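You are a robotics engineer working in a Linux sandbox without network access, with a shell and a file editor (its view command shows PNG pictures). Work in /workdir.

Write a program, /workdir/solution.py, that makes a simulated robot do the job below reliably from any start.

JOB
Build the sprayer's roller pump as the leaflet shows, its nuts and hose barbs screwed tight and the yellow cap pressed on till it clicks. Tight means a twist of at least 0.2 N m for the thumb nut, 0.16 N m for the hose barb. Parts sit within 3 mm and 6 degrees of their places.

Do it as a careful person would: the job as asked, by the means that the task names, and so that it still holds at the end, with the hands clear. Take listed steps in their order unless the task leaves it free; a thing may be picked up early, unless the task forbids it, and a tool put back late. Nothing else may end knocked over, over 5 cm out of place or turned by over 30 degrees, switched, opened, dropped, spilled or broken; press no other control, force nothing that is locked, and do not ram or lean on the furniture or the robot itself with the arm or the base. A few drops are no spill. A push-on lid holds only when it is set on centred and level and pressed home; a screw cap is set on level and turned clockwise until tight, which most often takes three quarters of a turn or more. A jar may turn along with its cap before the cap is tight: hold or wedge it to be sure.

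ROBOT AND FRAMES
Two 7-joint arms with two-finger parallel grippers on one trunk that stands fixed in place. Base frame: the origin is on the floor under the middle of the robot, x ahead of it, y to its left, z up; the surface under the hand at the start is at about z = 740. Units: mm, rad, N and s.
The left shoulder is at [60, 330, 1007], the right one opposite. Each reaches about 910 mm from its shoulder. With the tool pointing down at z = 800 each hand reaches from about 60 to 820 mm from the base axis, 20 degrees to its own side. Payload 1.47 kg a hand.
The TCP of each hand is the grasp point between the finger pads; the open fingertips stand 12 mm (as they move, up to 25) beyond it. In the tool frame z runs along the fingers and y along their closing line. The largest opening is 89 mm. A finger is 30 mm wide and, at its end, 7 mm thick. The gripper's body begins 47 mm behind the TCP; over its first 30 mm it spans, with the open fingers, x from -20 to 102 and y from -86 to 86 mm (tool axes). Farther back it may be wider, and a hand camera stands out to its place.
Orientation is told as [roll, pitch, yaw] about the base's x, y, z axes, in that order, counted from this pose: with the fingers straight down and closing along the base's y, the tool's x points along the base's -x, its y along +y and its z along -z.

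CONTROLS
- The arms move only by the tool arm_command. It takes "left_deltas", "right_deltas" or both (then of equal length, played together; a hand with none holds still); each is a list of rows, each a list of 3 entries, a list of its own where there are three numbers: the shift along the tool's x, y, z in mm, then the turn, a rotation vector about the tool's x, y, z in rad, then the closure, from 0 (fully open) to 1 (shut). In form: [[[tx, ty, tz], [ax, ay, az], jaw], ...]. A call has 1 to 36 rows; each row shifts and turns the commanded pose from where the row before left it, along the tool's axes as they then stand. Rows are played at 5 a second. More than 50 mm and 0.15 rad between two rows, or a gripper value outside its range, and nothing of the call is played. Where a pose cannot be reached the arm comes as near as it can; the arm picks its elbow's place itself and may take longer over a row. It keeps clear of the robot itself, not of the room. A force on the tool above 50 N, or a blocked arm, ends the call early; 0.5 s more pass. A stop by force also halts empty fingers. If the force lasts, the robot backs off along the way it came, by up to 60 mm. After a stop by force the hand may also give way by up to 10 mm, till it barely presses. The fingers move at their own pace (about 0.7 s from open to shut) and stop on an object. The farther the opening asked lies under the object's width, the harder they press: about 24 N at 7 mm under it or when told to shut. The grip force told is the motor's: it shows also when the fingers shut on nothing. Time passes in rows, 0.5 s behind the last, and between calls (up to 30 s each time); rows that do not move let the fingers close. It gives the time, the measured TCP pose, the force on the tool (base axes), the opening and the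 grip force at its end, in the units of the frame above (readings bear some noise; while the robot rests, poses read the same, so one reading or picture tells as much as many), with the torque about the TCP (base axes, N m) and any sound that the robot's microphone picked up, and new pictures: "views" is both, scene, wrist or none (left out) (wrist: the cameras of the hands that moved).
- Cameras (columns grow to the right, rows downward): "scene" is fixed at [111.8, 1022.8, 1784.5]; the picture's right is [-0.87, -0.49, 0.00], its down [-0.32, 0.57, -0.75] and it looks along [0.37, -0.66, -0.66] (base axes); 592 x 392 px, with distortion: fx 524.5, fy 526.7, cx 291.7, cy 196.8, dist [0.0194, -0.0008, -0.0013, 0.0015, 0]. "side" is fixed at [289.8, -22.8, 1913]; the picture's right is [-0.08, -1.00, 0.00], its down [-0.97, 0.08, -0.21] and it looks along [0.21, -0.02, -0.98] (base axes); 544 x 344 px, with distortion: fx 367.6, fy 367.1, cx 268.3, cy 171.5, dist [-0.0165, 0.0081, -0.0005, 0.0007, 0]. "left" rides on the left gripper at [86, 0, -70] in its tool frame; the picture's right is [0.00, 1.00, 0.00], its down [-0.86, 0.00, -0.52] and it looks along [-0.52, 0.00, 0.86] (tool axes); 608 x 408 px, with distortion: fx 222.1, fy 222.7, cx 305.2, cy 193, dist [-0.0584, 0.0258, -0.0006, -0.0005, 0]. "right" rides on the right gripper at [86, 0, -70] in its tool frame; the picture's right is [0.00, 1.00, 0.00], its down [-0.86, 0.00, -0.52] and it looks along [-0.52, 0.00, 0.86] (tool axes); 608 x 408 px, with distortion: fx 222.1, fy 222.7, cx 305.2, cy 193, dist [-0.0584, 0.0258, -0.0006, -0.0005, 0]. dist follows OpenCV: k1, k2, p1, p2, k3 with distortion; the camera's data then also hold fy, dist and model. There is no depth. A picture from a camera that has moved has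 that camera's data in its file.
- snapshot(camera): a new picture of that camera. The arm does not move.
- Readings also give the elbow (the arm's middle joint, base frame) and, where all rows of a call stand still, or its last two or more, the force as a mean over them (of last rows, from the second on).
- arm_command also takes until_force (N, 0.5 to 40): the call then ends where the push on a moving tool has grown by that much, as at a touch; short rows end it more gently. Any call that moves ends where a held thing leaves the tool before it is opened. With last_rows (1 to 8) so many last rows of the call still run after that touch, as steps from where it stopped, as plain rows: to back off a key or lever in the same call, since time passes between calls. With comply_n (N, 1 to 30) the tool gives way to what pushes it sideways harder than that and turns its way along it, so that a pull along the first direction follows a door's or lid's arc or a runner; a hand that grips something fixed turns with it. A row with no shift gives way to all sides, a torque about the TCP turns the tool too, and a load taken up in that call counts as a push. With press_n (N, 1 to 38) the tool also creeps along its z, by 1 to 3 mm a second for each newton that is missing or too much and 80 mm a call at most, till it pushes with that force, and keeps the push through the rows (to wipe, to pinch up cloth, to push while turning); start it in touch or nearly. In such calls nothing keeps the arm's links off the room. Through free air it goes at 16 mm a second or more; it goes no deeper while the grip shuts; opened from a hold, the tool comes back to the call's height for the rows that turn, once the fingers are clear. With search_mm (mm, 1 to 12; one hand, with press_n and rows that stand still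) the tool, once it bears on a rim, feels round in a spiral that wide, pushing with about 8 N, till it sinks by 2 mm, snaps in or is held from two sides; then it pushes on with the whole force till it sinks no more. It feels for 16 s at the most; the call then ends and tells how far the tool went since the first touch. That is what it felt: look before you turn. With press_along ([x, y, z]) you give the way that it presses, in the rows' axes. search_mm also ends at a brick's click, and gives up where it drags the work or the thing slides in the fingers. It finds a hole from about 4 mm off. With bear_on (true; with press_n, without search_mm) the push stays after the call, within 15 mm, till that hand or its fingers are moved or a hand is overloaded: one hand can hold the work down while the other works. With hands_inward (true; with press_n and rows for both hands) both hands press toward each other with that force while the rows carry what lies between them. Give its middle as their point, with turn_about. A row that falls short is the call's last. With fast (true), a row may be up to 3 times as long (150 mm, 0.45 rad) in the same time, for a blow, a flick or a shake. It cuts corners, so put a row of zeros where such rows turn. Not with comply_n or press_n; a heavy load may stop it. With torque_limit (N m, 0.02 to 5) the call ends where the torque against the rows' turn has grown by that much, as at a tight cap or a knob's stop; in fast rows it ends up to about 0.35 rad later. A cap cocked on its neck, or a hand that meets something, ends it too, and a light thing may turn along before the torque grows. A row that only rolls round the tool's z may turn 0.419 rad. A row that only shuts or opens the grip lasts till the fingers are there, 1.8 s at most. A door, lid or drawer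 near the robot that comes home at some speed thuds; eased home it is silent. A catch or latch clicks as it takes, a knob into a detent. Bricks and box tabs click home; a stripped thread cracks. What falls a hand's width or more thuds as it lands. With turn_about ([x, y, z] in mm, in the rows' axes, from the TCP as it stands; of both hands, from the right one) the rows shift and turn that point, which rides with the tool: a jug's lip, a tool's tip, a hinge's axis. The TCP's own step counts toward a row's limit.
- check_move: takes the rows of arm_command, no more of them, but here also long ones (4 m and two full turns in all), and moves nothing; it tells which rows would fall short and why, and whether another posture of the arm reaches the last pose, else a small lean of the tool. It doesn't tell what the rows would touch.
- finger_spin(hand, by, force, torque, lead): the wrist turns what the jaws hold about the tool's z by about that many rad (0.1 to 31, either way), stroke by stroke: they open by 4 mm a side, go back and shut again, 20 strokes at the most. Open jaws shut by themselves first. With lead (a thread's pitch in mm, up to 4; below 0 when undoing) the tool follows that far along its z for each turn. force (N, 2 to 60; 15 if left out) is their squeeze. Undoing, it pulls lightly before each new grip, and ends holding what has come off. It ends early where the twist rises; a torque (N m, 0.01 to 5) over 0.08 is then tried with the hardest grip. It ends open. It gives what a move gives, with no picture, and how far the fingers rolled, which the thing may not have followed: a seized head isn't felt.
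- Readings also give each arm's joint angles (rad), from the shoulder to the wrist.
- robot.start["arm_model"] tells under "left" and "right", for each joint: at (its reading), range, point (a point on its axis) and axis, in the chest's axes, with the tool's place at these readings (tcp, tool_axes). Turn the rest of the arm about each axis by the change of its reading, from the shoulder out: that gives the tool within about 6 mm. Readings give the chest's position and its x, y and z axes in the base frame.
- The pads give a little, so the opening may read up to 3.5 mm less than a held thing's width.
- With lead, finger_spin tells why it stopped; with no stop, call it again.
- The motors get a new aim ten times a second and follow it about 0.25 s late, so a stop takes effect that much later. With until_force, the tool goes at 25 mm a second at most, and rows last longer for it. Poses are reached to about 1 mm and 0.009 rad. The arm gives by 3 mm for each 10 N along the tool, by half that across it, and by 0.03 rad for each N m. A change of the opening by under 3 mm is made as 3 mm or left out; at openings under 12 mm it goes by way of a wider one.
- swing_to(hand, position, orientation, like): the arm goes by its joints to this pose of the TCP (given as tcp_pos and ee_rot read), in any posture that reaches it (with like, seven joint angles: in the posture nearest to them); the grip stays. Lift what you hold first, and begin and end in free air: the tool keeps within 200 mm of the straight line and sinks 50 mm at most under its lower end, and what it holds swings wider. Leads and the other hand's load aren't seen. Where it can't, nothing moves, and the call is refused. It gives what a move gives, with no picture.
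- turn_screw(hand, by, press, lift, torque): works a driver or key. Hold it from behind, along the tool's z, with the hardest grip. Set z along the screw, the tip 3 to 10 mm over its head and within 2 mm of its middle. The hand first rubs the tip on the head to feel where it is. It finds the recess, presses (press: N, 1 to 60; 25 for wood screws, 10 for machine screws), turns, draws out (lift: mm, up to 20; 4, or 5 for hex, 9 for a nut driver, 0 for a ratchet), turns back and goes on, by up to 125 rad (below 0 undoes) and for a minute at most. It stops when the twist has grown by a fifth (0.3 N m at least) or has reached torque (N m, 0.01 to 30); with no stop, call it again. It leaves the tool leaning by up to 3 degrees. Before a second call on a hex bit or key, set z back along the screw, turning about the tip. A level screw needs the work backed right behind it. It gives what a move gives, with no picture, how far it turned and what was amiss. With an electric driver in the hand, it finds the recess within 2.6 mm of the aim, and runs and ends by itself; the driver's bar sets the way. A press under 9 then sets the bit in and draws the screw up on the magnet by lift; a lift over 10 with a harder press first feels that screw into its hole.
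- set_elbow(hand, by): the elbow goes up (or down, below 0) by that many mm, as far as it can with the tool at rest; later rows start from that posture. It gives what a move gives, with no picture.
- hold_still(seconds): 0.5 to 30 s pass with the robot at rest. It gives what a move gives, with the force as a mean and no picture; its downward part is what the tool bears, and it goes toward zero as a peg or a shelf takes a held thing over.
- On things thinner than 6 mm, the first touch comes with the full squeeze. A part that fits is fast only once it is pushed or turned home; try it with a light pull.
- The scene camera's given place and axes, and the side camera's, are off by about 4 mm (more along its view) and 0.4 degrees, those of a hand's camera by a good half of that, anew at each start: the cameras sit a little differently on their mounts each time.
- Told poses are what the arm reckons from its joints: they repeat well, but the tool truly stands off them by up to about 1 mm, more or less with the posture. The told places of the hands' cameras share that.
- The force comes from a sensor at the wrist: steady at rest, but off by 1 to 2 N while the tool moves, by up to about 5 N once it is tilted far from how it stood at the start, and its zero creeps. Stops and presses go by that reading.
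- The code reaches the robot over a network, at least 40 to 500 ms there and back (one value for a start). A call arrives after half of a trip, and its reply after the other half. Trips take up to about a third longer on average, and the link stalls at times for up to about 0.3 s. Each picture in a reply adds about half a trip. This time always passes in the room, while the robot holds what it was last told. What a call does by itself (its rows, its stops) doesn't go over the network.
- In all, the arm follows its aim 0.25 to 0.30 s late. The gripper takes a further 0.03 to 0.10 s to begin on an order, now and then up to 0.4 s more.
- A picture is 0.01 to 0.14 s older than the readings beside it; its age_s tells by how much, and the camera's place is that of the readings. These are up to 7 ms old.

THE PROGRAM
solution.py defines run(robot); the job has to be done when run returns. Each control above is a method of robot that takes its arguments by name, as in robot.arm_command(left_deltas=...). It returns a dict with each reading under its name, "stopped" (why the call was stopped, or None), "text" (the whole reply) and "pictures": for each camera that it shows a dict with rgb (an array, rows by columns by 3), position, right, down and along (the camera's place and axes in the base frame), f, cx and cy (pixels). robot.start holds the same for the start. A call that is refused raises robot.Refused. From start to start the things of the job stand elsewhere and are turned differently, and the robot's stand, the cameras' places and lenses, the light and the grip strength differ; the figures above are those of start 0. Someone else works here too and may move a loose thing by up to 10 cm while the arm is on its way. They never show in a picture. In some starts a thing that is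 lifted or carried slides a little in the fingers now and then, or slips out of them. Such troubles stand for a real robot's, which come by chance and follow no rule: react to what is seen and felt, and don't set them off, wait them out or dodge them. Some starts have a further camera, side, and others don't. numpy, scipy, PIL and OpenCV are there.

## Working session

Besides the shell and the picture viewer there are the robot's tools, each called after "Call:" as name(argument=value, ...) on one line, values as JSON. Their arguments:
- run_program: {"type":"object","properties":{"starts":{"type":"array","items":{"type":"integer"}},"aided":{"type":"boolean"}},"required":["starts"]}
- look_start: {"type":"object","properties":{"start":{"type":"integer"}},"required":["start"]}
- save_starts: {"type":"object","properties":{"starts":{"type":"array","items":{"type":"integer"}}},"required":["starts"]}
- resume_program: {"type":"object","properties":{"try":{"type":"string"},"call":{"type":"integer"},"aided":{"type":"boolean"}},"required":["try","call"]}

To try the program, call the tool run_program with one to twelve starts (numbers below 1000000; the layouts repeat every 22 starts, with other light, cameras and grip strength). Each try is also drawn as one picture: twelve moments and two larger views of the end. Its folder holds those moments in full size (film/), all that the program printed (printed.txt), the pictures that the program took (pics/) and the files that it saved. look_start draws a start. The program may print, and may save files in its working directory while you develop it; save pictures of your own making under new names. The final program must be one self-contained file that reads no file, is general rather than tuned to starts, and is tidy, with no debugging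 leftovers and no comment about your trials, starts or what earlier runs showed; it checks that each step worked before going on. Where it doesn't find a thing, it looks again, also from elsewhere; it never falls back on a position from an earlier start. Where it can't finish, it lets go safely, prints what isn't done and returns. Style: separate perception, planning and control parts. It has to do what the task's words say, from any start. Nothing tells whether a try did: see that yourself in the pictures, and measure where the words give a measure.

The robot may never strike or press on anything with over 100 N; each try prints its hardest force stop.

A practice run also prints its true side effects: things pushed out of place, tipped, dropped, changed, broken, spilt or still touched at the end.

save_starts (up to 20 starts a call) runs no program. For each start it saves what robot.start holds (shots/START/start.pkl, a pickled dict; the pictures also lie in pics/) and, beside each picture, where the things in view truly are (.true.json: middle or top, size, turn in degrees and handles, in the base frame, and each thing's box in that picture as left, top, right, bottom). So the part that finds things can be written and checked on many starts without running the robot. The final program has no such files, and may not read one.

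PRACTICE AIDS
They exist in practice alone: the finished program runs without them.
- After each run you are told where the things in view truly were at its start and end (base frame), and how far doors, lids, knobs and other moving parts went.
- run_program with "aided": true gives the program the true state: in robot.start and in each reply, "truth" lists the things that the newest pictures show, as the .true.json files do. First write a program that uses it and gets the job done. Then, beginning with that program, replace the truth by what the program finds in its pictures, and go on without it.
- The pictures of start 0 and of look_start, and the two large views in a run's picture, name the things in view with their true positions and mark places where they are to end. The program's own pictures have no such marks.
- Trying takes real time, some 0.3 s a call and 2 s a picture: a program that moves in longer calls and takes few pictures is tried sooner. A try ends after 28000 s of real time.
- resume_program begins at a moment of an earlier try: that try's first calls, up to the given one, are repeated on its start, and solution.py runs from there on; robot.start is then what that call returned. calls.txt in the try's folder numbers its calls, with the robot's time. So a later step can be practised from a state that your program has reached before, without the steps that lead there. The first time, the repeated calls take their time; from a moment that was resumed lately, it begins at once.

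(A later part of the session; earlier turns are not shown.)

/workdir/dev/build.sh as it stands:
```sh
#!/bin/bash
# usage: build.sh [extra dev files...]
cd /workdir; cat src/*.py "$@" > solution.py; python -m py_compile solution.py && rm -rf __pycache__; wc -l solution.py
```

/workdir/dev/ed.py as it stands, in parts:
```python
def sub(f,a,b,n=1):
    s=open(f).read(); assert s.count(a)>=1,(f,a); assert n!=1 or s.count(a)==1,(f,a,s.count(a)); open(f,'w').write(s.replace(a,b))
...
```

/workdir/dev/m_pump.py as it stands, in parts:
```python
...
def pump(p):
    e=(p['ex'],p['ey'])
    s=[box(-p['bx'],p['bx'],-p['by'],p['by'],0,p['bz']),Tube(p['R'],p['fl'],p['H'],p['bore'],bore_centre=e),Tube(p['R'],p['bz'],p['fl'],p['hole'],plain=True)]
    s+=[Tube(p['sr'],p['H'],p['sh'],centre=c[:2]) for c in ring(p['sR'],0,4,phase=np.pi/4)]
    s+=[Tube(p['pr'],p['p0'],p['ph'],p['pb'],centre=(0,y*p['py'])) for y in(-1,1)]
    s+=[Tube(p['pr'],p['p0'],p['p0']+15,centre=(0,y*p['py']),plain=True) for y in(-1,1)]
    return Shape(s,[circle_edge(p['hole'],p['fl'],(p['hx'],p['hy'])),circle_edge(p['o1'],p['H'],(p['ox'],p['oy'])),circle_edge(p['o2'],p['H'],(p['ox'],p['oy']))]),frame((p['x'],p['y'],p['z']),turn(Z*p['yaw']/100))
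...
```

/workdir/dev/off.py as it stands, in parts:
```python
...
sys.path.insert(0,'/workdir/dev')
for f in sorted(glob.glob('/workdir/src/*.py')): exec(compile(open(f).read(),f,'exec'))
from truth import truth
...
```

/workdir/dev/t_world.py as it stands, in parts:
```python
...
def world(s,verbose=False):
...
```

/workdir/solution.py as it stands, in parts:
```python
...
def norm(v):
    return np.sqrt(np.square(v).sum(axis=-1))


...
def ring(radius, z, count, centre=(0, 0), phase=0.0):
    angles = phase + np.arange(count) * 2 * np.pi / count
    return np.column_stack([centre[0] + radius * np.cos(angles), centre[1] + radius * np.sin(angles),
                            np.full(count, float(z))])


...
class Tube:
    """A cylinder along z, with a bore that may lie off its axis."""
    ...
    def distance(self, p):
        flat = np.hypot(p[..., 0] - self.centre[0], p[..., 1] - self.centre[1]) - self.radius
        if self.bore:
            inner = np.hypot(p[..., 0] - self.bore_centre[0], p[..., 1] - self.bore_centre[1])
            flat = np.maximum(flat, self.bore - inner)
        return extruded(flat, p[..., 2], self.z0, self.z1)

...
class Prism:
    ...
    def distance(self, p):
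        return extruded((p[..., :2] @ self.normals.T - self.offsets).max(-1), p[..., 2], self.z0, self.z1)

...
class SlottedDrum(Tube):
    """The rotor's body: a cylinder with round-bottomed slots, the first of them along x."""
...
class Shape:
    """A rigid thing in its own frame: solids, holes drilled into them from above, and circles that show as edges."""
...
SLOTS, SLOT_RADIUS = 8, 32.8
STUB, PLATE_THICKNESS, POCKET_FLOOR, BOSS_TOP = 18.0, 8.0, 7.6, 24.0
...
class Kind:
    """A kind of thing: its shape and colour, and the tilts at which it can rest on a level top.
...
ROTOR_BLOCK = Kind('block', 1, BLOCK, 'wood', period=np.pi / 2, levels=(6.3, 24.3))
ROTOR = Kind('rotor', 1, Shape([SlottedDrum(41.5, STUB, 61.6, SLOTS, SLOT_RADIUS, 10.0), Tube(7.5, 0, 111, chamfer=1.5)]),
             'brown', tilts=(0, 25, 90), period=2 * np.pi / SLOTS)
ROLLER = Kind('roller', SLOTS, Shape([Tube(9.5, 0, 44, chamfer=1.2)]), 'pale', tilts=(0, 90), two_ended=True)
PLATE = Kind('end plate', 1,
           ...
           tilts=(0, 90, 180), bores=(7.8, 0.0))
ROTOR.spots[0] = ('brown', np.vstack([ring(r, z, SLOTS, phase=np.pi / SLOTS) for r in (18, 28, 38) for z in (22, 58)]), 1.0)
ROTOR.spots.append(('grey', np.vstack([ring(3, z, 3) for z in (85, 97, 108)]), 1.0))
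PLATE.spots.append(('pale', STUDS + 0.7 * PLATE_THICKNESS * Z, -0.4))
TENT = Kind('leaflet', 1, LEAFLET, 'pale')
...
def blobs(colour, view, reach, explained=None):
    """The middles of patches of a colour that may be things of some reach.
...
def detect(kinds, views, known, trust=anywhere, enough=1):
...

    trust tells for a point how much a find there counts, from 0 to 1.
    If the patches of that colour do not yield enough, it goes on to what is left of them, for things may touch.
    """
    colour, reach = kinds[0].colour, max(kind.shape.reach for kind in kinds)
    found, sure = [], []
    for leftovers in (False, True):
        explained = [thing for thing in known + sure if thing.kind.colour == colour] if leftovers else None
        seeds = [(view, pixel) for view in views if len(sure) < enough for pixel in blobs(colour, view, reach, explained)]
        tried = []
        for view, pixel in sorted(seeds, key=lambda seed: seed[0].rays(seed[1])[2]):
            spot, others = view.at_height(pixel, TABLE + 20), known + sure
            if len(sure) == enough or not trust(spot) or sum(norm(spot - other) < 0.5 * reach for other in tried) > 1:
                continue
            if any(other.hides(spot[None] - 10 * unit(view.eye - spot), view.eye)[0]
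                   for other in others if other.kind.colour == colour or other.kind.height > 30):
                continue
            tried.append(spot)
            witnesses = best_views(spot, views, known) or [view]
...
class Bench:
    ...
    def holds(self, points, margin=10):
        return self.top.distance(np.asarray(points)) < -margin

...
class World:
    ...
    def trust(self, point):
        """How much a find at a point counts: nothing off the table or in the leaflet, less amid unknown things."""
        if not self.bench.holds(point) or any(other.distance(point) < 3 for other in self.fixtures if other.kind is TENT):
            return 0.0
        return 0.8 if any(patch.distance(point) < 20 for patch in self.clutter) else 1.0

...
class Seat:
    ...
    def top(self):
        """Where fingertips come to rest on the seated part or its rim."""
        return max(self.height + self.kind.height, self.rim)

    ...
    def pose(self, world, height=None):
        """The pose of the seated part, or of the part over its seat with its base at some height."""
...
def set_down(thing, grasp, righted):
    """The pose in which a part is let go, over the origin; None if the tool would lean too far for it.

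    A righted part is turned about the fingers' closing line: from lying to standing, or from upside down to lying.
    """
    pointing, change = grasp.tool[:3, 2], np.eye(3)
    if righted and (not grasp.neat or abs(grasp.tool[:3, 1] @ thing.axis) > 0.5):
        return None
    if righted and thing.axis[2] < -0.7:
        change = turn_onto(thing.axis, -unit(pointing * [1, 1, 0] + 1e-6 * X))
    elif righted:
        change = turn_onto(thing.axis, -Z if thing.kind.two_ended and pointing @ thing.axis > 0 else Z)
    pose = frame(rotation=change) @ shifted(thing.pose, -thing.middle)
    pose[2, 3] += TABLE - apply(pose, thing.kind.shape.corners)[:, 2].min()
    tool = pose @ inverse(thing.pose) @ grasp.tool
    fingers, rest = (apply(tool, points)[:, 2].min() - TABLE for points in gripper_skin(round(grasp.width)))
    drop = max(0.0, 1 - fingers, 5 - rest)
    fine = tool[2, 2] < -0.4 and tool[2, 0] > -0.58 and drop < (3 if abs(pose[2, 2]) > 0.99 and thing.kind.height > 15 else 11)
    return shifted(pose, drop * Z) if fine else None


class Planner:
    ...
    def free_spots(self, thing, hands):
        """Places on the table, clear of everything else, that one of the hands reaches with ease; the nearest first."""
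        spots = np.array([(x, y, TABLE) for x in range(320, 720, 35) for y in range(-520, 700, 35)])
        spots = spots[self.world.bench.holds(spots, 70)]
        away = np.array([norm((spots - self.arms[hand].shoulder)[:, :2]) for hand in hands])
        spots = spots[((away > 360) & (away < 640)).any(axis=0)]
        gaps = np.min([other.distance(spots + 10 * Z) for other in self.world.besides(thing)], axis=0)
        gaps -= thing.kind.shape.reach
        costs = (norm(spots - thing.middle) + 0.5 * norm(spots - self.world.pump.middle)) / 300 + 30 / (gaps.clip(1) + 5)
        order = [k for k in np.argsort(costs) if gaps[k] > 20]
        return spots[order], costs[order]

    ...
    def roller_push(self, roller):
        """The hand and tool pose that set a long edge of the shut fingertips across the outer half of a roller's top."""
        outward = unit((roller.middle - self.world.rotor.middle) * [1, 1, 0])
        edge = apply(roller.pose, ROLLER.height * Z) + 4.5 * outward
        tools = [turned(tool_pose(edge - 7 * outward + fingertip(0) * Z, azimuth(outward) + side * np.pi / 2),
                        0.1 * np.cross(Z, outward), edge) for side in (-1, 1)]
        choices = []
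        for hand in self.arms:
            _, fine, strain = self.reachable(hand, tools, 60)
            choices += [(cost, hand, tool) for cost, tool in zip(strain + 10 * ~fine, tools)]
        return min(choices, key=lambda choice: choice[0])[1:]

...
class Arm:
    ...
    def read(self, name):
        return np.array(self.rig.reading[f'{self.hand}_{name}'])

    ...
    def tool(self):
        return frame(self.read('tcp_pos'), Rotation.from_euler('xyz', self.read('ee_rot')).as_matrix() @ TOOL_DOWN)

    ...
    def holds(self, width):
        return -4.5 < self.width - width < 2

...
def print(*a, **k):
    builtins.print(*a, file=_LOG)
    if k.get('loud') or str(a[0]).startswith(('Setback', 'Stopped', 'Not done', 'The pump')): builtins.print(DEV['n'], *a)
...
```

```bash
cd /workdir && cat src/40_control.py src/45_hands.py
```

```text
# ======================================================================================================================
# Control
# ======================================================================================================================

SIDES = {'left': 1, 'right': -1}
WIDEST = 89.0
SQUEEZE = 8.0
CREEP = 3.2
GIVE = 0.6
WRIST_END = 2.75
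STILL = (np.zeros(3), np.zeros(3))


class Setback(Exception):
    """A step did not work; the job may go on with another try."""


class Refusal(Setback):
    """The robot did not take a call, and nothing has moved."""


class Rig:
    """The robot, its two arms and its latest readings."""

    def __init__(self, robot):
        self.robot, self.reading, self.sounds = robot, robot.start, []
        chest = frame(robot.start['chest position'], np.transpose(robot.start['chest axes']))
        self.arms = {hand: Arm(self, hand, Kinematics(robot.start['arm_model'][hand], chest))
                     for hand in SIDES}

    def call(self, control, **arguments):
        try:
            reply = getattr(self.robot, control)(**arguments)
        except self.robot.Refused as refusal:
            raise Refusal(f'{control} was refused: {refusal}') from None
        self.reading = {**self.reading, **reply}
        self.sounds += [reply['heard']] if reply.get('heard') else []
        return reply


class Arm:
    """An arm with its gripper and camera. aim is the commanded pose, from which the next rows count."""

    def __init__(self, rig, hand, kinematics):
        self.rig, self.hand, self.kinematics = rig, hand, kinematics
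        self.camera = Camera(rig.reading['pictures'][hand], self.tool)
        self.aim, self.opening = self.tool, WIDEST

    def read(self, name):
        return np.array(self.rig.reading[f'{self.hand}_{name}'])

    @property
    def tool(self):
        return frame(self.read('tcp_pos'), Rotation.from_euler('xyz', self.read('ee_rot')).as_matrix() @ TOOL_DOWN)

    @property
    def width(self):
        return float(self.read('width'))

    @property
    def tip_height(self):
        return self.tool[2, 3] - fingertip(self.width)

    def view(self, reply):
        return View(reply['pictures'][self.hand], self.camera, self.tool, self.width)

    def look(self):
        return self.view(self.rig.call('snapshot', camera=self.hand))

    def play(self, steps, **options):
        """Plays shifts and turns that are given in base axes. Returns the reply."""
        rows, aim = [], self.aim
        for shift, spin in steps:
            rows.append([(shift @ aim[:3, :3]).tolist(), (spin @ aim[:3, :3]).tolist(), 1 - self.opening / WIDEST])
            aim = shifted(turned(aim, spin), shift)
        reply = self.rig.call('arm_command', **{f'{self.hand}_deltas': rows}, **options)
        if reply['stopped']:
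            aim = self.tool
        elif 'press_n' in options:
            aim = shifted(self.tool, -GIVE * options['press_n'] * Z)
        self.aim = aim
        return reply

    def correct_aim(self):
        """In free air the tool stands at its aim, but for a little scatter."""
        shift, spin = offset(self.aim, self.tool)
        share = 1.0 if norm(shift) > 1.4 or norm(spin) > 0.02 else 0.2
        self.aim = shifted(turned(self.aim, share * spin), share * shift)

    def head_for(self, goal, step, **options):
        """Moves the tool along a straight line. Returns the reply."""
        shift, spin = offset(self.aim, goal)
        count = int(np.clip(np.ceil(max(norm(shift) / step, norm(spin) / 0.12)), 1, 35))
        return self.play([(shift / count, spin / count)] * count + [STILL], **options)

    def check_arrival(self, goal, reply):
        if reply['stopped'] or norm(goal[:3, 3] - self.tool[:3, 3]) > 8:
            raise Setback(f"the {self.hand} arm did not get there: {reply['stopped'] or 'it fell short'}")

    def move(self, goal, step=25.0):
        reply = self.head_for(goal, step)
        self.correct_aim()
        self.check_arrival(goal, reply)

    def rise(self, height, step=15.0):
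        """Goes straight up by that much, or as far as the arm reaches."""
        goals = [shifted(self.tool, part * Z) for part in np.linspace(height, min(height, 10), 9)]
        fine = self.kinematics.solve(goals)[1]
        self.move(goals[int(fine.argmax()) if fine.any() else -1], step)

    def swing(self, goal, posture=None, halvings=2):
        """Goes to a pose by the joints.

        It goes by halves if the robot finds no way, and on a wide arc, where the robot might choose a way of its own.
        """
        posture = self.kinematics.solve(goal)[0][0] if posture is None else posture
        halfway = (self.read('joint angles') + posture) / 2
        middle = self.kinematics.forward(halfway[None])[0][0]
        if not halvings or norm((middle - (self.tool + goal) / 2)[:3, 3]) < 100:
            try:
                return self.swing_directly(goal, posture)
            except Refusal:
                if not halvings:
                    raise
        self.swing(middle, halfway, halvings - 1)
        return self.swing(goal, posture, halvings - 1)

    def swing_directly(self, goal, posture):
        orientation = Rotation.from_matrix(goal[:3, :3] @ TOOL_DOWN).as_euler('xyz')
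        reply = self.rig.call('swing_to', hand=self.hand, position=goal[:3, 3].tolist(),
                              orientation=orientation.tolist(), like=posture.tolist())
        if reply['stopped']:
            self.play([STILL] * 2)
        self.aim = self.tool if reply['stopped'] else goal
        self.check_arrival(goal, reply)

    def feel(self, goal, force=4.0, step=4.0):
        """Moves toward the goal until the tool touches something. Returns how far short of the goal it stopped."""
        way = unit(goal[:3, 3] - self.tool[:3, 3])
        self.head_for(goal, step, until_force=force)
        return float(way @ (goal[:3, 3] - self.tool[:3, 3]))

    def bear_down(self, steps, force, **options):
        """Plays steps while the tool creeps straight down until it pushes with the force."""
        return self.play(steps, press_n=force, press_along=(-Z @ self.aim[:3, :3]).tolist(), **options)

    def press(self, distance, force):
        """Presses down, giving way sideways, for as long as it takes to go that far and bear on."""
        self.bear_down([STILL] * min(36, int(max(distance, 0) / CREEP) + 5), force, comply_n=1.5)

    def feel_round(self, force):
        """Seeks the hole on whose rim the held part bears."""
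        self.bear_down([STILL] * 2, force, search_mm=4)

    def wiggle(self, force):
        """Turns a little to and fro while pressing on."""
        self.bear_down([(np.zeros(3), way * 0.015 * Z) for way in [1] * 4 + [-1] * 8 + [1] * 4], force, comply_n=1.5)

    def wring(self, drag, force):
        """Presses down, drags sideways, and twists to and fro there."""
        twists = [(np.zeros(3), way * 0.08 * Z) for way in (1, 1, -1, -1, -1, -1, 1, 1)]
        self.bear_down([STILL] * 6, force)
        self.bear_down([(drag / 3, np.zeros(3))] * 3 + twists * 4, force)

    def open_to(self, opening):
        self.opening = float(np.clip(opening, 0, WIDEST))
        self.play([STILL])

    def grip(self, width):
        self.open_to(width - SQUEEZE)

    def holds(self, width):
        return -4.5 < self.width - width < 2

    def roll(self, angle, step=0.41, lead=0.0, **options):
        """Turns the tool about its z, clockwise if above 0, and follows a thread. Returns the reply."""
        count = int(np.clip(np.ceil(abs(angle) / step), 1, 36))
        spin = self.aim[:3, 2] * angle / count
        return self.play([(spin * lead / (2 * np.pi), spin)] * count, **options)

    def wrist_room(self, way):
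        """How far the wrist lets the tool turn clockwise (way 1) or anticlockwise (way -1)."""
        sense = np.sign(self.kinematics.axes[6] @ self.kinematics.tool[:3, 2])
        return WRIST_END - way * sense * self.read('joint angles')[6]

    @property
    def twist(self):
        """The torque with which the tool turns something clockwise."""
        return float(-self.read('wrist_torque') @ self.tool[:3, 2])


@dataclass
class Hold:
    """A part in the fingers: its pose in the tool frame, and its width between them."""
    thing: Thing
    in_tool: np.ndarray
    width: float

    def follow(self, tool):
        self.thing.pose = tool @ self.in_tool
        return self.thing

    def tool_for(self, pose):
        return pose @ inverse(self.in_tool)

    def seen(self, view, others, across, along, pitch):
        """The part as the view shows it, given how far it may have slid and tipped; and the share of edges borne out."""
        thing, axes = Thing(self.thing.kind, view.tool @ self.in_tool), block_diag(*[view.tool[:3, :3]] * 2)
        spread = axes @ np.diag([across, 0.3, along, 0.005, pitch, 0.03]) ** 2 @ axes.T
        return thing, fit([thing], spread, [view], others)


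class Hands:
    """Moves the arms about the bench, one at work and the other parked, and takes and leaves parts."""

    def __init__(self, rig, world, planner):
        self.rig, self.world, self.planner = rig, world, planner
        self.arm, self.hold = rig.arms['left'], None

    def park(self):
        side = SIDES[self.arm.hand]
        self.travel(tool_pose([330, side * 480, 1020], np.pi + side * (np.pi / 2 + 0.5)))

    def use(self, hand):
        if self.arm.hand != hand:
            self.park()
            self.arm = self.rig.arms[hand]
        return self.arm

    def travel(self, goal):
        """Takes the tool to a pose, or as near as it reaches, over everything in between."""
        arm = self.arm
        goal = arm.kinematics.within_reach(goal)
        load = apply(self.hold.in_tool, self.hold.thing.kind.shape.corners) if self.hold else None
        first, *poses = self.planner.way(arm.hand, arm.tool, arm.read('joint angles'), goal, arm.width, load)
        if norm(first[:3, 3] - arm.tool[:3, 3]) > 1:
            arm.move(first)
        for pose in poses:
            arm.swing(pose)
        if norm(goal[:3, 3] - arm.tool[:3, 3]) > 2:
            arm.move(goal)
        self.check_grip()

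    def check_grip(self):
        if self.hold and not self.arm.holds(self.hold.width):
            raise Setback(f'the {self.hold.thing.kind.name} has left the fingers')

    def check_hold(self, view):
        """Corrects the held part's place in the fingers from a view. It may have slid or, if heavy, tipped a little."""
        hold = self.hold
        self.check_grip()
        thing, edges = hold.seen(view, self.world.things, 3.0, 5.0, 0.1)
        middle = apply(hold.in_tool, thing.kind.shape.middle)
        shift, sight = apply(inverse(view.tool), thing.middle) - middle, middle - CAMERA_IN_TOOL
        slide = shift[2] - shift[0] * sight[2] / sight[0]
        pitch = offset(hold.in_tool, inverse(view.tool) @ thing.pose)[1][1]
        if thing.kind.shape.reach > 50 and abs(pitch) > 0.025 and edges > 0.5:
            hold.in_tool = inverse(view.tool) @ thing.pose
        elif edges < 0.35 or abs(pitch) > 0.2 or abs(slide) > max(4.0, GRIPS[thing.kind].depth / 2):
            raise Setback(f'the {thing.kind.name} has shifted in the fingers')
        elif slide > 2:
            hold.in_tool = shifted(hold.in_tool, slide * Z)
        hold.in_tool = inverse(view.tool) @ hold.seen(view, self.world.things, 1.0, 0.2, 0.005)[0].pose

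    def pick(self, plan):
        """Takes a part up. Returns False, without touching it, if it turns out to rest otherwise than planned for."""
        arm, thing, grasp = self.use(plan.hand), plan.thing, plan.grasp
        from_middle, hover = grasp.tool[:3, 3] - thing.middle, shifted(grasp.tool, 60 * Z)
        self.travel(self.planner.lookout(arm.hand, thing, hover))
        arm.open_to(grasp.opening)
        facing = thing.axis
        if not self.world.confirm(thing, [arm.look()]):
            self.world.loose.remove(thing)
            raise Setback(f'the {thing.kind.name} is not where it was')
        if abs(facing[2] - thing.axis[2]) > 0.2 or facing @ thing.axis < 0:
            return False
        swivel = turn_onto(facing, thing.axis) if abs(facing[2]) < 0.95 else np.eye(3)
        goal = frame(thing.middle + swivel @ from_middle, swivel @ grasp.tool[:3, :3])
        if norm(offset(arm.tool, hover)[1]) > 0.1 or arm.tool[2, 3] > hover[2, 3] + 10:
            self.travel(shifted(goal, 60 * Z))
        tips = apply(goal, gripper_skin(round(grasp.opening))[0])[:, 2].min()
        arm.move(shifted(goal, (thing.corners[:, 2].max() + 8 - tips) * Z))
        if arm.feel(goal, step=5) > 2:
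            self.world.loose.remove(thing)
            raise Setback(f'the fingers touched something by the {thing.kind.name}')
        arm.grip(grasp.width)
        self.world.loose.remove(thing)
        if not grasp.width - 4.5 < arm.width < grasp.span + 2:
            arm.open_to(grasp.opening)
            raise Setback(f'the fingers missed the {thing.kind.name}')
        closing = arm.tool[:3, 1]
        centred = shifted(thing.pose, closing * (closing @ (arm.tool[:3, 3] - thing.middle)))
        self.hold = Hold(thing, inverse(arm.tool) @ centred, grasp.width if grasp.neat else arm.width + 1)
        arm.rise(30, 10)
        self.check_grip()
        return True

    def set_down(self, release):
        """Sets the held part on the table, with the tool at release or where the part touches before."""
        arm, hold = self.arm, self.hold
        self.travel(shifted(release, 55 * Z))
        short = arm.feel(shifted(release, -3 * Z), 3, 2.5)
        self.check_grip()
        if short > 18:
            raise Setback(f'something is in the way of the {hold.thing.kind.name}')
        self.let_go(6)
        hold.thing.rest_at(release @ hold.in_tool)
        self.world.loose.append(hold.thing)
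        arm.rise(50)

    def let_go(self, gap):
        self.arm.open_to(self.hold.width + 2 * gap)
        self.hold = None

    def withdraw(self):
        """After a setback: goes up out of whatever the tool is in, and sets down what it still holds."""
        arm = self.arm
        if self.hold and not arm.holds(self.hold.width):
            self.let_go(3.5)
        if not self.hold and arm.width > arm.opening + 4:
            arm.open_to(arm.width + 7)
        if arm.tip_height < TABLE + SHAFT_TOP:
            arm.rise(55, 8)
        if self.hold:
            width = self.hold.width
            plan = self.planner.put_away(arm.hand, self.hold.follow(arm.tool), Grasp(arm.tool, width, width))
            if not plan:
                raise Setback(f'there is no room to set the {self.hold.thing.kind.name} down')
            self.planner.shun(plan)
            self.set_down(plan.release)

    def stand_clear(self):
        """Sets down what is still held right where it is, and parks."""
        arm = self.arm
        if self.hold:
            arm.feel(shifted(arm.tool, (TABLE - arm.tip_height) * Z))
            self.let_go(6)
            arm.rise(60)
        self.park()
```

```bash
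cd /workdir && cat src/50_job.py
```

```text
# ======================================================================================================================
# The job
# ======================================================================================================================

SURVEY = ((-220, 100), (-220, 380), (-50, 380), (110, 350), (110, 90), (-50, 130))
SURVEY_TURNS = (0.0, 0.7, -0.7)
PUSH = 8.0
MOVES_PER_PART = 16


def find_pump(rig):
    """Finds the pump body in the first pictures, or else from other places high over the bench."""
    views = [arm.view(rig.robot.start) for arm in rig.arms.values()]
    lookouts = itertools.product((0.0, 0.8, -0.8), rig.arms.values())
    while not (found := [thing for score, thing in detect([PUMP], views, []) if score > DOUBTFUL]):
        facing, arm = next(lookouts, (None, None))
        if not arm:
            raise Setback('the pump body is not to be found')
        arm.swing(tool_pose([450, SIDES[arm.hand] * 250, 1080], facing, 0.5))
        views.append(arm.look())
    return found[0]


class Builder:
    """Builds the pump seat by seat, and looks and plans anew after each move."""

    def __init__(self, rig, pump):
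        self.rig, self.world = rig, World(pump)
        self.planner = Planner(self.world, {hand: arm.kinematics for hand, arm in rig.arms.items()})
        self.hands = Hands(rig, self.world, self.planner)
        self.open_seats = list(SEATS)
        self.surveys, self.map_stale, self.rollers_settled = 0, True, False

    def look_from(self, poses):
        views = []
        for pose in poses:
            self.hands.travel(pose)
            if self.hands.arm.opening < WIDEST:
                self.hands.arm.open_to(WIDEST)
            views.append(self.hands.arm.look())
        return views

    def look_at_pump(self):
        """Close views of the pump from four sides."""
        base = self.world.pump.pose[:3, 3]
        bearing = azimuth(base - self.hands.arm.kinematics.shoulder)
        return self.look_from(tool_pose(base + 160 * Z, bearing + (quarter + 2.5) * np.pi / 2) for quarter in range(4))

    def look_round(self, arm):
        """Views of the arm's half of the bench, from other sides each time, and of the pump.

        The first views of the pump also tell how the camera sits on its mount.
        """
        pump, side = self.world.pump, SIDES[arm.hand]
        facing = side * SURVEY_TURNS[self.surveys % len(SURVEY_TURNS)]
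        wide = self.look_from(tool_pose(pump.pose[:3, 3] + [x, side * y, 220], facing, 0.4) for x, y in SURVEY)
        close = self.look_at_pump()
        if not self.surveys:
            self.world.calibrate(close)
            for view in wide:
                view.remount()
        return wide + close

    def survey(self):
        """Maps the bench anew, and seeks further if a part for the next seats is lacking."""
        order = sorted(self.rig.arms, key=lambda hand: hand != self.hands.arm.hand, reverse=not self.surveys)
        views = [view for hand in order for view in self.look_round(self.hands.use(hand))]
        self.world.map_bench(views)
        self.surveys, self.map_stale = self.surveys + 1, False
        if self.world.lacking(self.open_seats[0].kind):
            self.seek(self.open_seats[0].kind, views)

    def seek(self, kind, views):
        """Looks for a lacking part: on top of the pump, then in its seats, then closely at what might be one."""
        world = self.world
        seats = [seat for seat in self.open_seats if seat.kind is kind]
        places = [seat.pose(world, height) for seat in seats for height in (seat.release, seat.entry)]
        while world.lacking(kind) and world.add_perched(kind, places, views):
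            pass
        for seat in [] if world.perched(kind) else seats:
            if world.lacking(kind) and seat.rim and self.shows_in_seat(seat, views) > 0.75:
                self.adopt(seat)
        for thing in [thing for thing in world.doubtful if thing.kind is kind][:3]:
            if world.lacking(kind):
                views.append(self.look_closely(thing))
                world.add_found([kind], views, world.loose)

    def adopt(self, seat):
        """Presses a part home that has fallen into its seat."""
        above = seat.pose(self.world, SHAFT_TOP + 50)[:3, 3]
        arm = self.hands.use(self.planner.nearest_hand(above))
        self.hands.travel(tool_pose(above, azimuth(above - arm.kinematics.shoulder)))
        arm.open_to(seat.press_opening)
        self.press_home(seat, seat.pose(self.world))

    def look_closely(self, thing):
        arm = self.hands.use(self.planner.nearest_hand(thing.middle))
        self.hands.travel(self.planner.lookout(arm.hand, thing))
        return arm.look()

    def shows_in_seat(self, seat, views):
        """From 0 if the views show the seat empty to 1 if they show the part sunk into it."""
        thing = Thing(seat.kind, seat.pose(self.world))
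        close = best_views(apply(thing.pose, (seat.kind.height + 2) * Z), views, [self.world.rotor], 3) or views
        return self.world.end_face_share(thing, close)

    def mark_seated(self, seat, pose):
        self.world.seated.append(Thing(seat.kind, pose))
        self.open_seats.remove(seat)

    def advance(self):
        """Makes one move toward filling the next seats."""
        world, kind = self.world, self.open_seats[0].kind
        things = world.perched(kind) or [thing for thing in world.loose if thing.kind is kind]
        if kind is PLATE and not self.rollers_settled:
            self.settle_rollers()
            return
        if not things or self.map_stale:
            self.survey()
            return
        plan = self.planner.plan(things, [seat for seat in self.open_seats if seat.kind is kind], self.hands.arm.hand)
        if not plan:
            raise Setback(f'there is no way to fetch the {kind.name}')
        spin = azimuth(plan.goal[:3, 0]) - azimuth(world.pump.pose[:3, 0])
        try:
            if not self.hands.pick(plan):
                return
            if plan.seat:
                self.insert(plan.seat, spin)
            else:
                self.hands.set_down(plan.release)
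        except Setback:
            self.planner.shun(plan)
            raise

    def insert(self, seat, spin):
        """Brings the held part into its seat, turned by spin against the pump, and makes it fast."""
        hands, world = self.hands, self.world
        arm, hold = hands.arm, hands.hold

        def tool_at(height):
            return hold.tool_for(turned(seat.pose(world, height), Z * spin))

        def short():
            return arm.tool[2, 3] - tool_at(seat.release)[2, 3]

        hands.travel(tool_at(seat.entry + 45))
        for height in (8, 3):
            view = arm.look()
            hands.check_hold(view)
            if world.locate_pump([view], [hold.follow(arm.tool)]) < 0.25:
                raise Setback('the pump does not show where it should')
            arm.move(tool_at(seat.entry + height))
        arm.press(short(), PUSH)
        for coax in (arm.feel_round, arm.wiggle):
            if short() > 2.5:
                coax(PUSH)
                arm.press(short(), PUSH)
        hands.check_grip()
        if short() > 2.5:
            raise Setback(f'the {seat.kind.name} does not go in')
        if seat.kind in THREADS:
            self.screw_in(seat, tool_at(seat.height)[2, 3])
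        hands.let_go(3.5)
        self.press_home(seat, turned(seat.pose(world), Z * spin))

    def screw_in(self, seat, bottom):
        """Turns the held part stroke by stroke until it is tight; the tool is at the bottom height by then."""
        arm, thread = self.hands.arm, THREADS[seat.kind]
        place = np.append(seat.pose(self.world)[:2, 3], arm.tool[2, 3])
        strokes = int((place[2] - bottom + 3) * 2 * np.pi / thread.lead / WRIST_END / 1.8) + 4
        for stroke in range(strokes):
            room_before = arm.wrist_room(1)
            step = 0.41 if place[2] - bottom > 2 + thread.lead else 0.16
            stopped = arm.roll(room_before, step, thread.lead * (stroke > 0), torque_limit=0.1)['stopped']
            place[2] = max(bottom, place[2] - (room_before - arm.wrist_room(1)) * thread.lead / (2 * np.pi))
            zero = self.grip_anew(place, 1)
            if stopped and self.tighten(thread, zero):
                if place[2] - bottom < 3.5:
                    return
                break
        for _ in range(stroke + 2):
            self.grip_anew(place, -1)
            arm.roll(-arm.wrist_room(-1), lead=thread.lead)
            place[2] = arm.tool[2, 3]
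        raise Setback(f'the {seat.kind.name} does not screw in as it should')

    def grip_anew(self, place, way):
        """Lets go, winds the wrist back for a stroke one way, and grips again. Returns the twist read when open."""
        arm, width = self.hands.arm, self.hands.hold.width
        arm.open_to(width + 7)
        arm.move(upright(arm.aim, place))
        arm.roll(-way * arm.wrist_room(-way))
        zero = arm.twist
        arm.grip(width)
        self.hands.check_grip()
        return zero

    def tighten(self, thread, zero):
        """Turns on in small steps until the twist is well over what is asked. Returns whether it got tight."""
        arm, most = self.hands.arm, 0.0
        for _ in range(14):
            arm.roll(0.06)
            most = max(most, arm.twist - zero)
            if most > thread.tight + 0.05:
                break
        return most > thread.tight + 0.01

    def press_home(self, seat, pose):
        """Checks a part that was let go in its seat: by sight if it sinks in, and by pressing on its top."""
        arm, world = self.hands.arm, self.world
        arm.rise(world.pump.pose[2, 3] + seat.top + 30 - arm.tip_height)
        view = arm.look()
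        if seat.rim and self.shows_in_seat(seat, [view]) < 0.35:
            raise Setback(f'the {seat.kind.name} does not show in its seat')
        arm.open_to(seat.press_opening)
        level = world.pump.pose[2, 3] + seat.top
        arm.move(upright(arm.aim, np.append(pose[:2, 3], level + fingertip(arm.width) + 10)))
        arm.press(12, PUSH)
        clicked = seat.kind is not CAP or (arm.tip_height > level - 3 and self.press_till_click())
        if arm.tip_height > level + 3:
            arm.wiggle(2 * PUSH)
            arm.press(0, PUSH)
        excess = arm.tip_height - level
        arm.rise(30)
        if excess < -3:
            raise Setback(f'the {seat.kind.name} is not in its seat')
        if excess > 3 or not clicked:
            raise Setback(f'the {seat.kind.name} is not home')
        self.mark_seated(seat, pose)
        if seat.kind in (ROTOR, PLATE):
            world.locate_pump([view])

    def press_till_click(self):
        """Presses ever harder on what the fingers bear on, and eases off. Returns whether it clicked."""
        arm = self.hands.arm

        def clicked():
            return any(word in sound for sound in self.rig.sounds for word in ('snap', 'click'))

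        for force in (18, 28, 38):
            if not clicked():
                arm.press(0, force)
        for _ in range(3):
            if not clicked():
                arm.head_for(shifted(arm.aim, -2.5 * Z), 2.5)
        arm.press(0, 2)
        return clicked()

    def settle_rollers(self):
        """Checks the rollers before the plate covers them, and walks those back that bounced outward in their slots."""
        world, hands = self.world, self.hands
        for _ in range(4):
            views = self.look_at_pump()
            world.locate_rollers(views)
            for seat in [seat for seat in SEATS if seat.kind is ROLLER and self.shows_in_seat(seat, views) < 0.35]:
                place = seat.pose(world)[:3, 3]
                world.seated.remove(min(world.seated, key=lambda thing: norm(thing.pose[:3, 3] - place)))
                self.open_seats.insert(0, seat)
                raise Setback('a slot is empty')
            inward = {thing: (world.rotor.middle - thing.middle) * [1, 1, 0] for thing in world.seated}
            strays = [thing for thing in inward if norm(inward[thing]) > SLOT_RADIUS + 2.4]
            if not strays:
                break
            for roller in strays:
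                hand, tool = self.planner.roller_push(roller)
                arm = hands.use(hand)
                hands.travel(shifted(tool, 65 * Z))
                arm.open_to(0)
                arm.move(shifted(tool, 4 * Z))
                arm.wring(3 * unit(inward[roller]), 10)
                arm.rise(65)
        self.rollers_settled = True

    def build(self):
        """Works on until every seat is filled, or until many moves in a row have filled none."""
        moves, left = 0, len(self.open_seats)
        while self.open_seats and moves < MOVES_PER_PART:
            self.rig.sounds.clear()
            try:
                self.advance()
            except (Setback, *FAILED_FITS) as setback:
                print(f'Setback: {setback}.')
                self.recover()
            moves, left = (moves + 1 if left == len(self.open_seats) else 0), len(self.open_seats)

    def recover(self):
        self.map_stale = True
        for _ in range(4):
            try:
                self.hands.withdraw()
                return
            except Setback as setback:
                print(f'Setback: {setback}.')
        raise Setback('the hand cannot be got clear')


def run(robot):
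    rig, open_seats = Rig(robot), SEATS
    try:
        builder = Builder(rig, find_pump(rig))
        open_seats = builder.open_seats
        try:
            builder.build()
        finally:
            builder.hands.stand_clear()
    except Setback as setback:
        print(f'Stopped: {setback}.')
    if open_seats:
        print('Not done:', ', '.join(f'{seat.kind.name} {seat.index + 1}' for seat in open_seats))
    else:
        print('The pump is built.')
```

```bash
cd /workdir && sed -n 280,312p src/20_view.py; cat dev/ed.py; for f in src/*; do echo "== $f"; head -3 $f | cat -A | cut -c1-60; echo ...; tail -3 $f | cat -A | cut -c1-60; done
```

```text
def blobs(colour, view, reach, explained=None):
    """The middles of patches of a colour that may be things of some reach.

    With a list of things that explain some of the picture, these are left out and long patches are halved.
    """
    mask = view.mask(colour).astype(np.uint8)
    for thing in explained or []:
        cv2.fillConvexPoly(mask, view.silhouette(thing.corners), 0)
    mask = cv2.morphologyEx(mask, cv2.MORPH_OPEN, np.ones((2 if explained is None else 4,) * 2, np.uint8))
    if colour == 'red':
        mask = cv2.morphologyEx(mask, cv2.MORPH_CLOSE, np.ones((31, 31), np.uint8))
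    _, labels, stats, middles = cv2.connectedComponentsWithStats(mask)
    for label in 1 + np.flatnonzero(stats[1:, cv2.CC_STAT_AREA] > 15):
        a, b, c = view.at_height(middles[label] + np.array([[0, 0], [1, 0], [0, 1]]), TABLE + 15)
        size = stats[label, cv2.CC_STAT_AREA] * norm(np.cross(b - a, c - a)) / reach ** 2
        if explained is not None and 2 < size < 8:
            pixels = np.argwhere(labels == label)[:, ::-1]
            along = (pixels - middles[label]) @ np.linalg.eigh(np.cov(pixels.T))[1][:, 1]
            yield from (pixels[side * along > 0].mean(axis=0) for side in (-1, 1))
        elif 0.15 < size < 4:
            yield middles[label]


def levels_under(point, fixtures):
    """The heights at which something may rest near a point."""
    levels = [TABLE]
    for fixture in fixtures:
        if fixture.distance(np.array([[point[0], point[1], TABLE + 1]]))[0] < 20:
            levels += [TABLE + level for level in fixture.kind.levels]
    return levels

def sub(f,a,b,n=1):
    s=open(f).read(); assert s.count(a)>=1,(f,a); assert n!=1 or s.count(a)==1,(f,a,s.count(a)); open(f,'w').write(s.replace(a,b))
def between(f,a,b,new):
    s=open(f).read(); assert s.count(a)==1,(f,a,s.count(a)); i=s.index(a); j=s.index(b,i+len(a)) if b else len(s); open(f,'w').write(s[:i]+new+s[j:])
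R='/workdir/'
G,S,K,V,W,P,C,H,J=[R+'src/'+n+'.py' for n in '10_geom 12_parts 14_kinds 20_view 25_world 30_plan 40_control 45_hands 50_job'.split()]; D=R+'dev/hook.py'
== src/00_head.py
"""Builds the roller pump of the leaflet with a two-armed ro
$
The file has four parts: geometry (poses and the shapes of t
...
from scipy.linalg import block_diag$
from scipy.spatial.transform import Rotation$
$
== src/10_geom.py
# ==========================================================
# Geometry$
# ==========================================================
...
        if near.any():$
            near[near] = np.any([solid.blocks(points[near], 
        return near$
== src/12_parts.py
# The pump body stands on the table; x points away from the 
BASE_TOP, FLOOR, FACE, STUD_TOP, PORT_TOP = 8.0, 30.6, 75.5,
BORE_RADIUS, BORE_CENTRE = 44.6, (-2.0, 0.0)$
...
        return np.stack(neck + forearm + [(neck[2] + wrist) 
$
$
== src/14_kinds.py
$
$
class Kind:$
...
    def hides(self, points, eye):$
        back = inverse(self.pose)$
        return self.kind.shape.hides(apply(back, points), ap
== src/20_view.py
$
$
# ==========================================================
...
        labels, count = ndimage.label(ndimage.binary_opening
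        plans = [cv2.convexHull(self.cells[labels == 1 + k, 
        return [Thing(Kind('clutter', 1, Shape([Prism(plan, 
== src/25_world.py
$
$
class World:$
...
            if thing not in things:$
                thing.pose = self.pump.pose @ inverse(before
        return borne_out$
== src/30_plan.py
$
$
# ==========================================================
...
                return ends$
            best = max(best, (merit, ends), key=lambda pair:
        return best[1]$
== src/40_control.py
$
$
# ==========================================================
...
    def twist(self):$
        """The torque with which the tool turns something cl
        return float(-self.read('wrist_torque') @ self.tool[
== src/45_hands.py
$
$
@dataclass$
...
            self.let_go(6)$
            arm.rise(60)$
        self.park()$
== src/50_job.py
$
$
# ==========================================================
...
        print('Not done:', ', '.join(f'{seat.kind.name} {sea
    else:$
        print('The pump is built.')$
```

```bash
cd /workdir && cat > /tmp/e.py <<'EOF'
exec(open('/workdir/dev/ed.py').read())
import glob
sub(K,"""ROTOR = Kind('rotor', 1, Shape([SlottedDrum(41.5, STUB, 61.6, SLOTS, SLOT_RADIUS, 10.0), Tube(7.5, 0, 111, chamfer=1.5)]),
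""","""ROTOR = Kind('rotor', 1,
             Shape([SlottedDrum(41.5, STUB, 61.6, SLOTS, SLOT_RADIUS, 10.0), Tube(7.5, 0, 111, chamfer=1.5)]),
""")
sub(K,"""ROTOR.spots[0] = ('brown', np.vstack([ring(r, z, SLOTS, phase=np.pi / SLOTS) for r in (18, 28, 38) for z in (22, 58)]), 1.0)
ROTOR.spots.append(('grey', np.vstack([ring(3, z, 3) for z in (85, 97, 108)]), 1.0))
""","""ROTOR_TEETH = np.vstack([ring(r, z, SLOTS, phase=np.pi / SLOTS) for r in (18, 28, 38) for z in (22, 58)])
ROTOR.spots[0] = ('brown', ROTOR_TEETH, 1.0)
ROTOR.spots.append(('grey', np.vstack([ring(3, z, 3) for z in (85, 97, 108)]), 1.0))
""")
sub(V,"""        seeds = [(view, pixel) for view in views if len(sure) < enough for pixel in blobs(colour, view, reach, explained)]
""","""        seeds = [(view, pixel) for view in views if len(sure) < enough
                 for pixel in blobs(colour, view, reach, explained)]
""")
sub(W,"""        if not self.bench.holds(point) or any(other.distance(point) < 3 for other in self.fixtures if other.kind is TENT):
""","""        in_leaflet = any(other.distance(point) < 3 for other in self.fixtures if other.kind is TENT)
        if in_leaflet or not self.bench.holds(point):
""")
sub(P,"""    fine = tool[2, 2] < -0.4 and tool[2, 0] > -0.58 and drop < (3 if abs(pose[2, 2]) > 0.99 and thing.kind.height > 15 else 11)
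""","""    may_topple = abs(pose[2, 2]) > 0.99 and thing.kind.height > 15
    fine = tool[2, 2] < -0.4 and tool[2, 0] > -0.58 and drop < (3 if may_topple else 11)
""")
sub(P,"""        costs = (norm(spots - thing.middle) + 0.5 * norm(spots - self.world.pump.middle)) / 300 + 30 / (gaps.clip(1) + 5)
""","""        detours = norm(spots - thing.middle) + 0.5 * norm(spots - self.world.pump.middle)
        costs = detours / 300 + 30 / (gaps.clip(1) + 5)
""")
sub(P,'''"""The hand and tool pose that set a long edge of the shut fingertips across the outer half of a roller's top."""''',
 '''"""The hand and tool pose that set an edge of the shut fingertips across the outer half of a roller's top."""''')
sub(H,'''"""The part as the view shows it, given how far it may have slid and tipped; and the share of edges borne out."""''',
 '''"""The part as a view shows it, given how far it may have slid and tipped; and the share of edges borne out."""''')
for i,f in enumerate(sorted(glob.glob('/workdir/src/*.py'))):
    s=open(f).read().strip('\n')
    open(f,'w').write(('\n\n' if i else '')+s+'\n')
EOF
python /tmp/e.py && dev/build.sh && awk 'length>120 {print FILENAME": "FNR": "length}' solution.py; grep -nE "open\(|pickle|np\.load|imread|imwrite|truth|TODO|debug|trial|start [0-9]" solution.py; python -c "
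import importlib.util,time
t=time.time();s=importlib.util.spec_from_file_location('s','solution.py');m=importlib.util.module_from_spec(s);import sys;sys.modules['s']=m;s.loader.exec_module(m);print('ok',time.time()-t)"; rm -rf __pycache__; python -m pyflakes solution.py 2>&1 | head; cp solution.py /tmp/final_A.py; ls
```

```text
2282 solution.py
ok 0.4542067050933838
python3.13: No module named pyflakes
dev
pics
runs
shots
solution.py
src
start0
truths.txt
```

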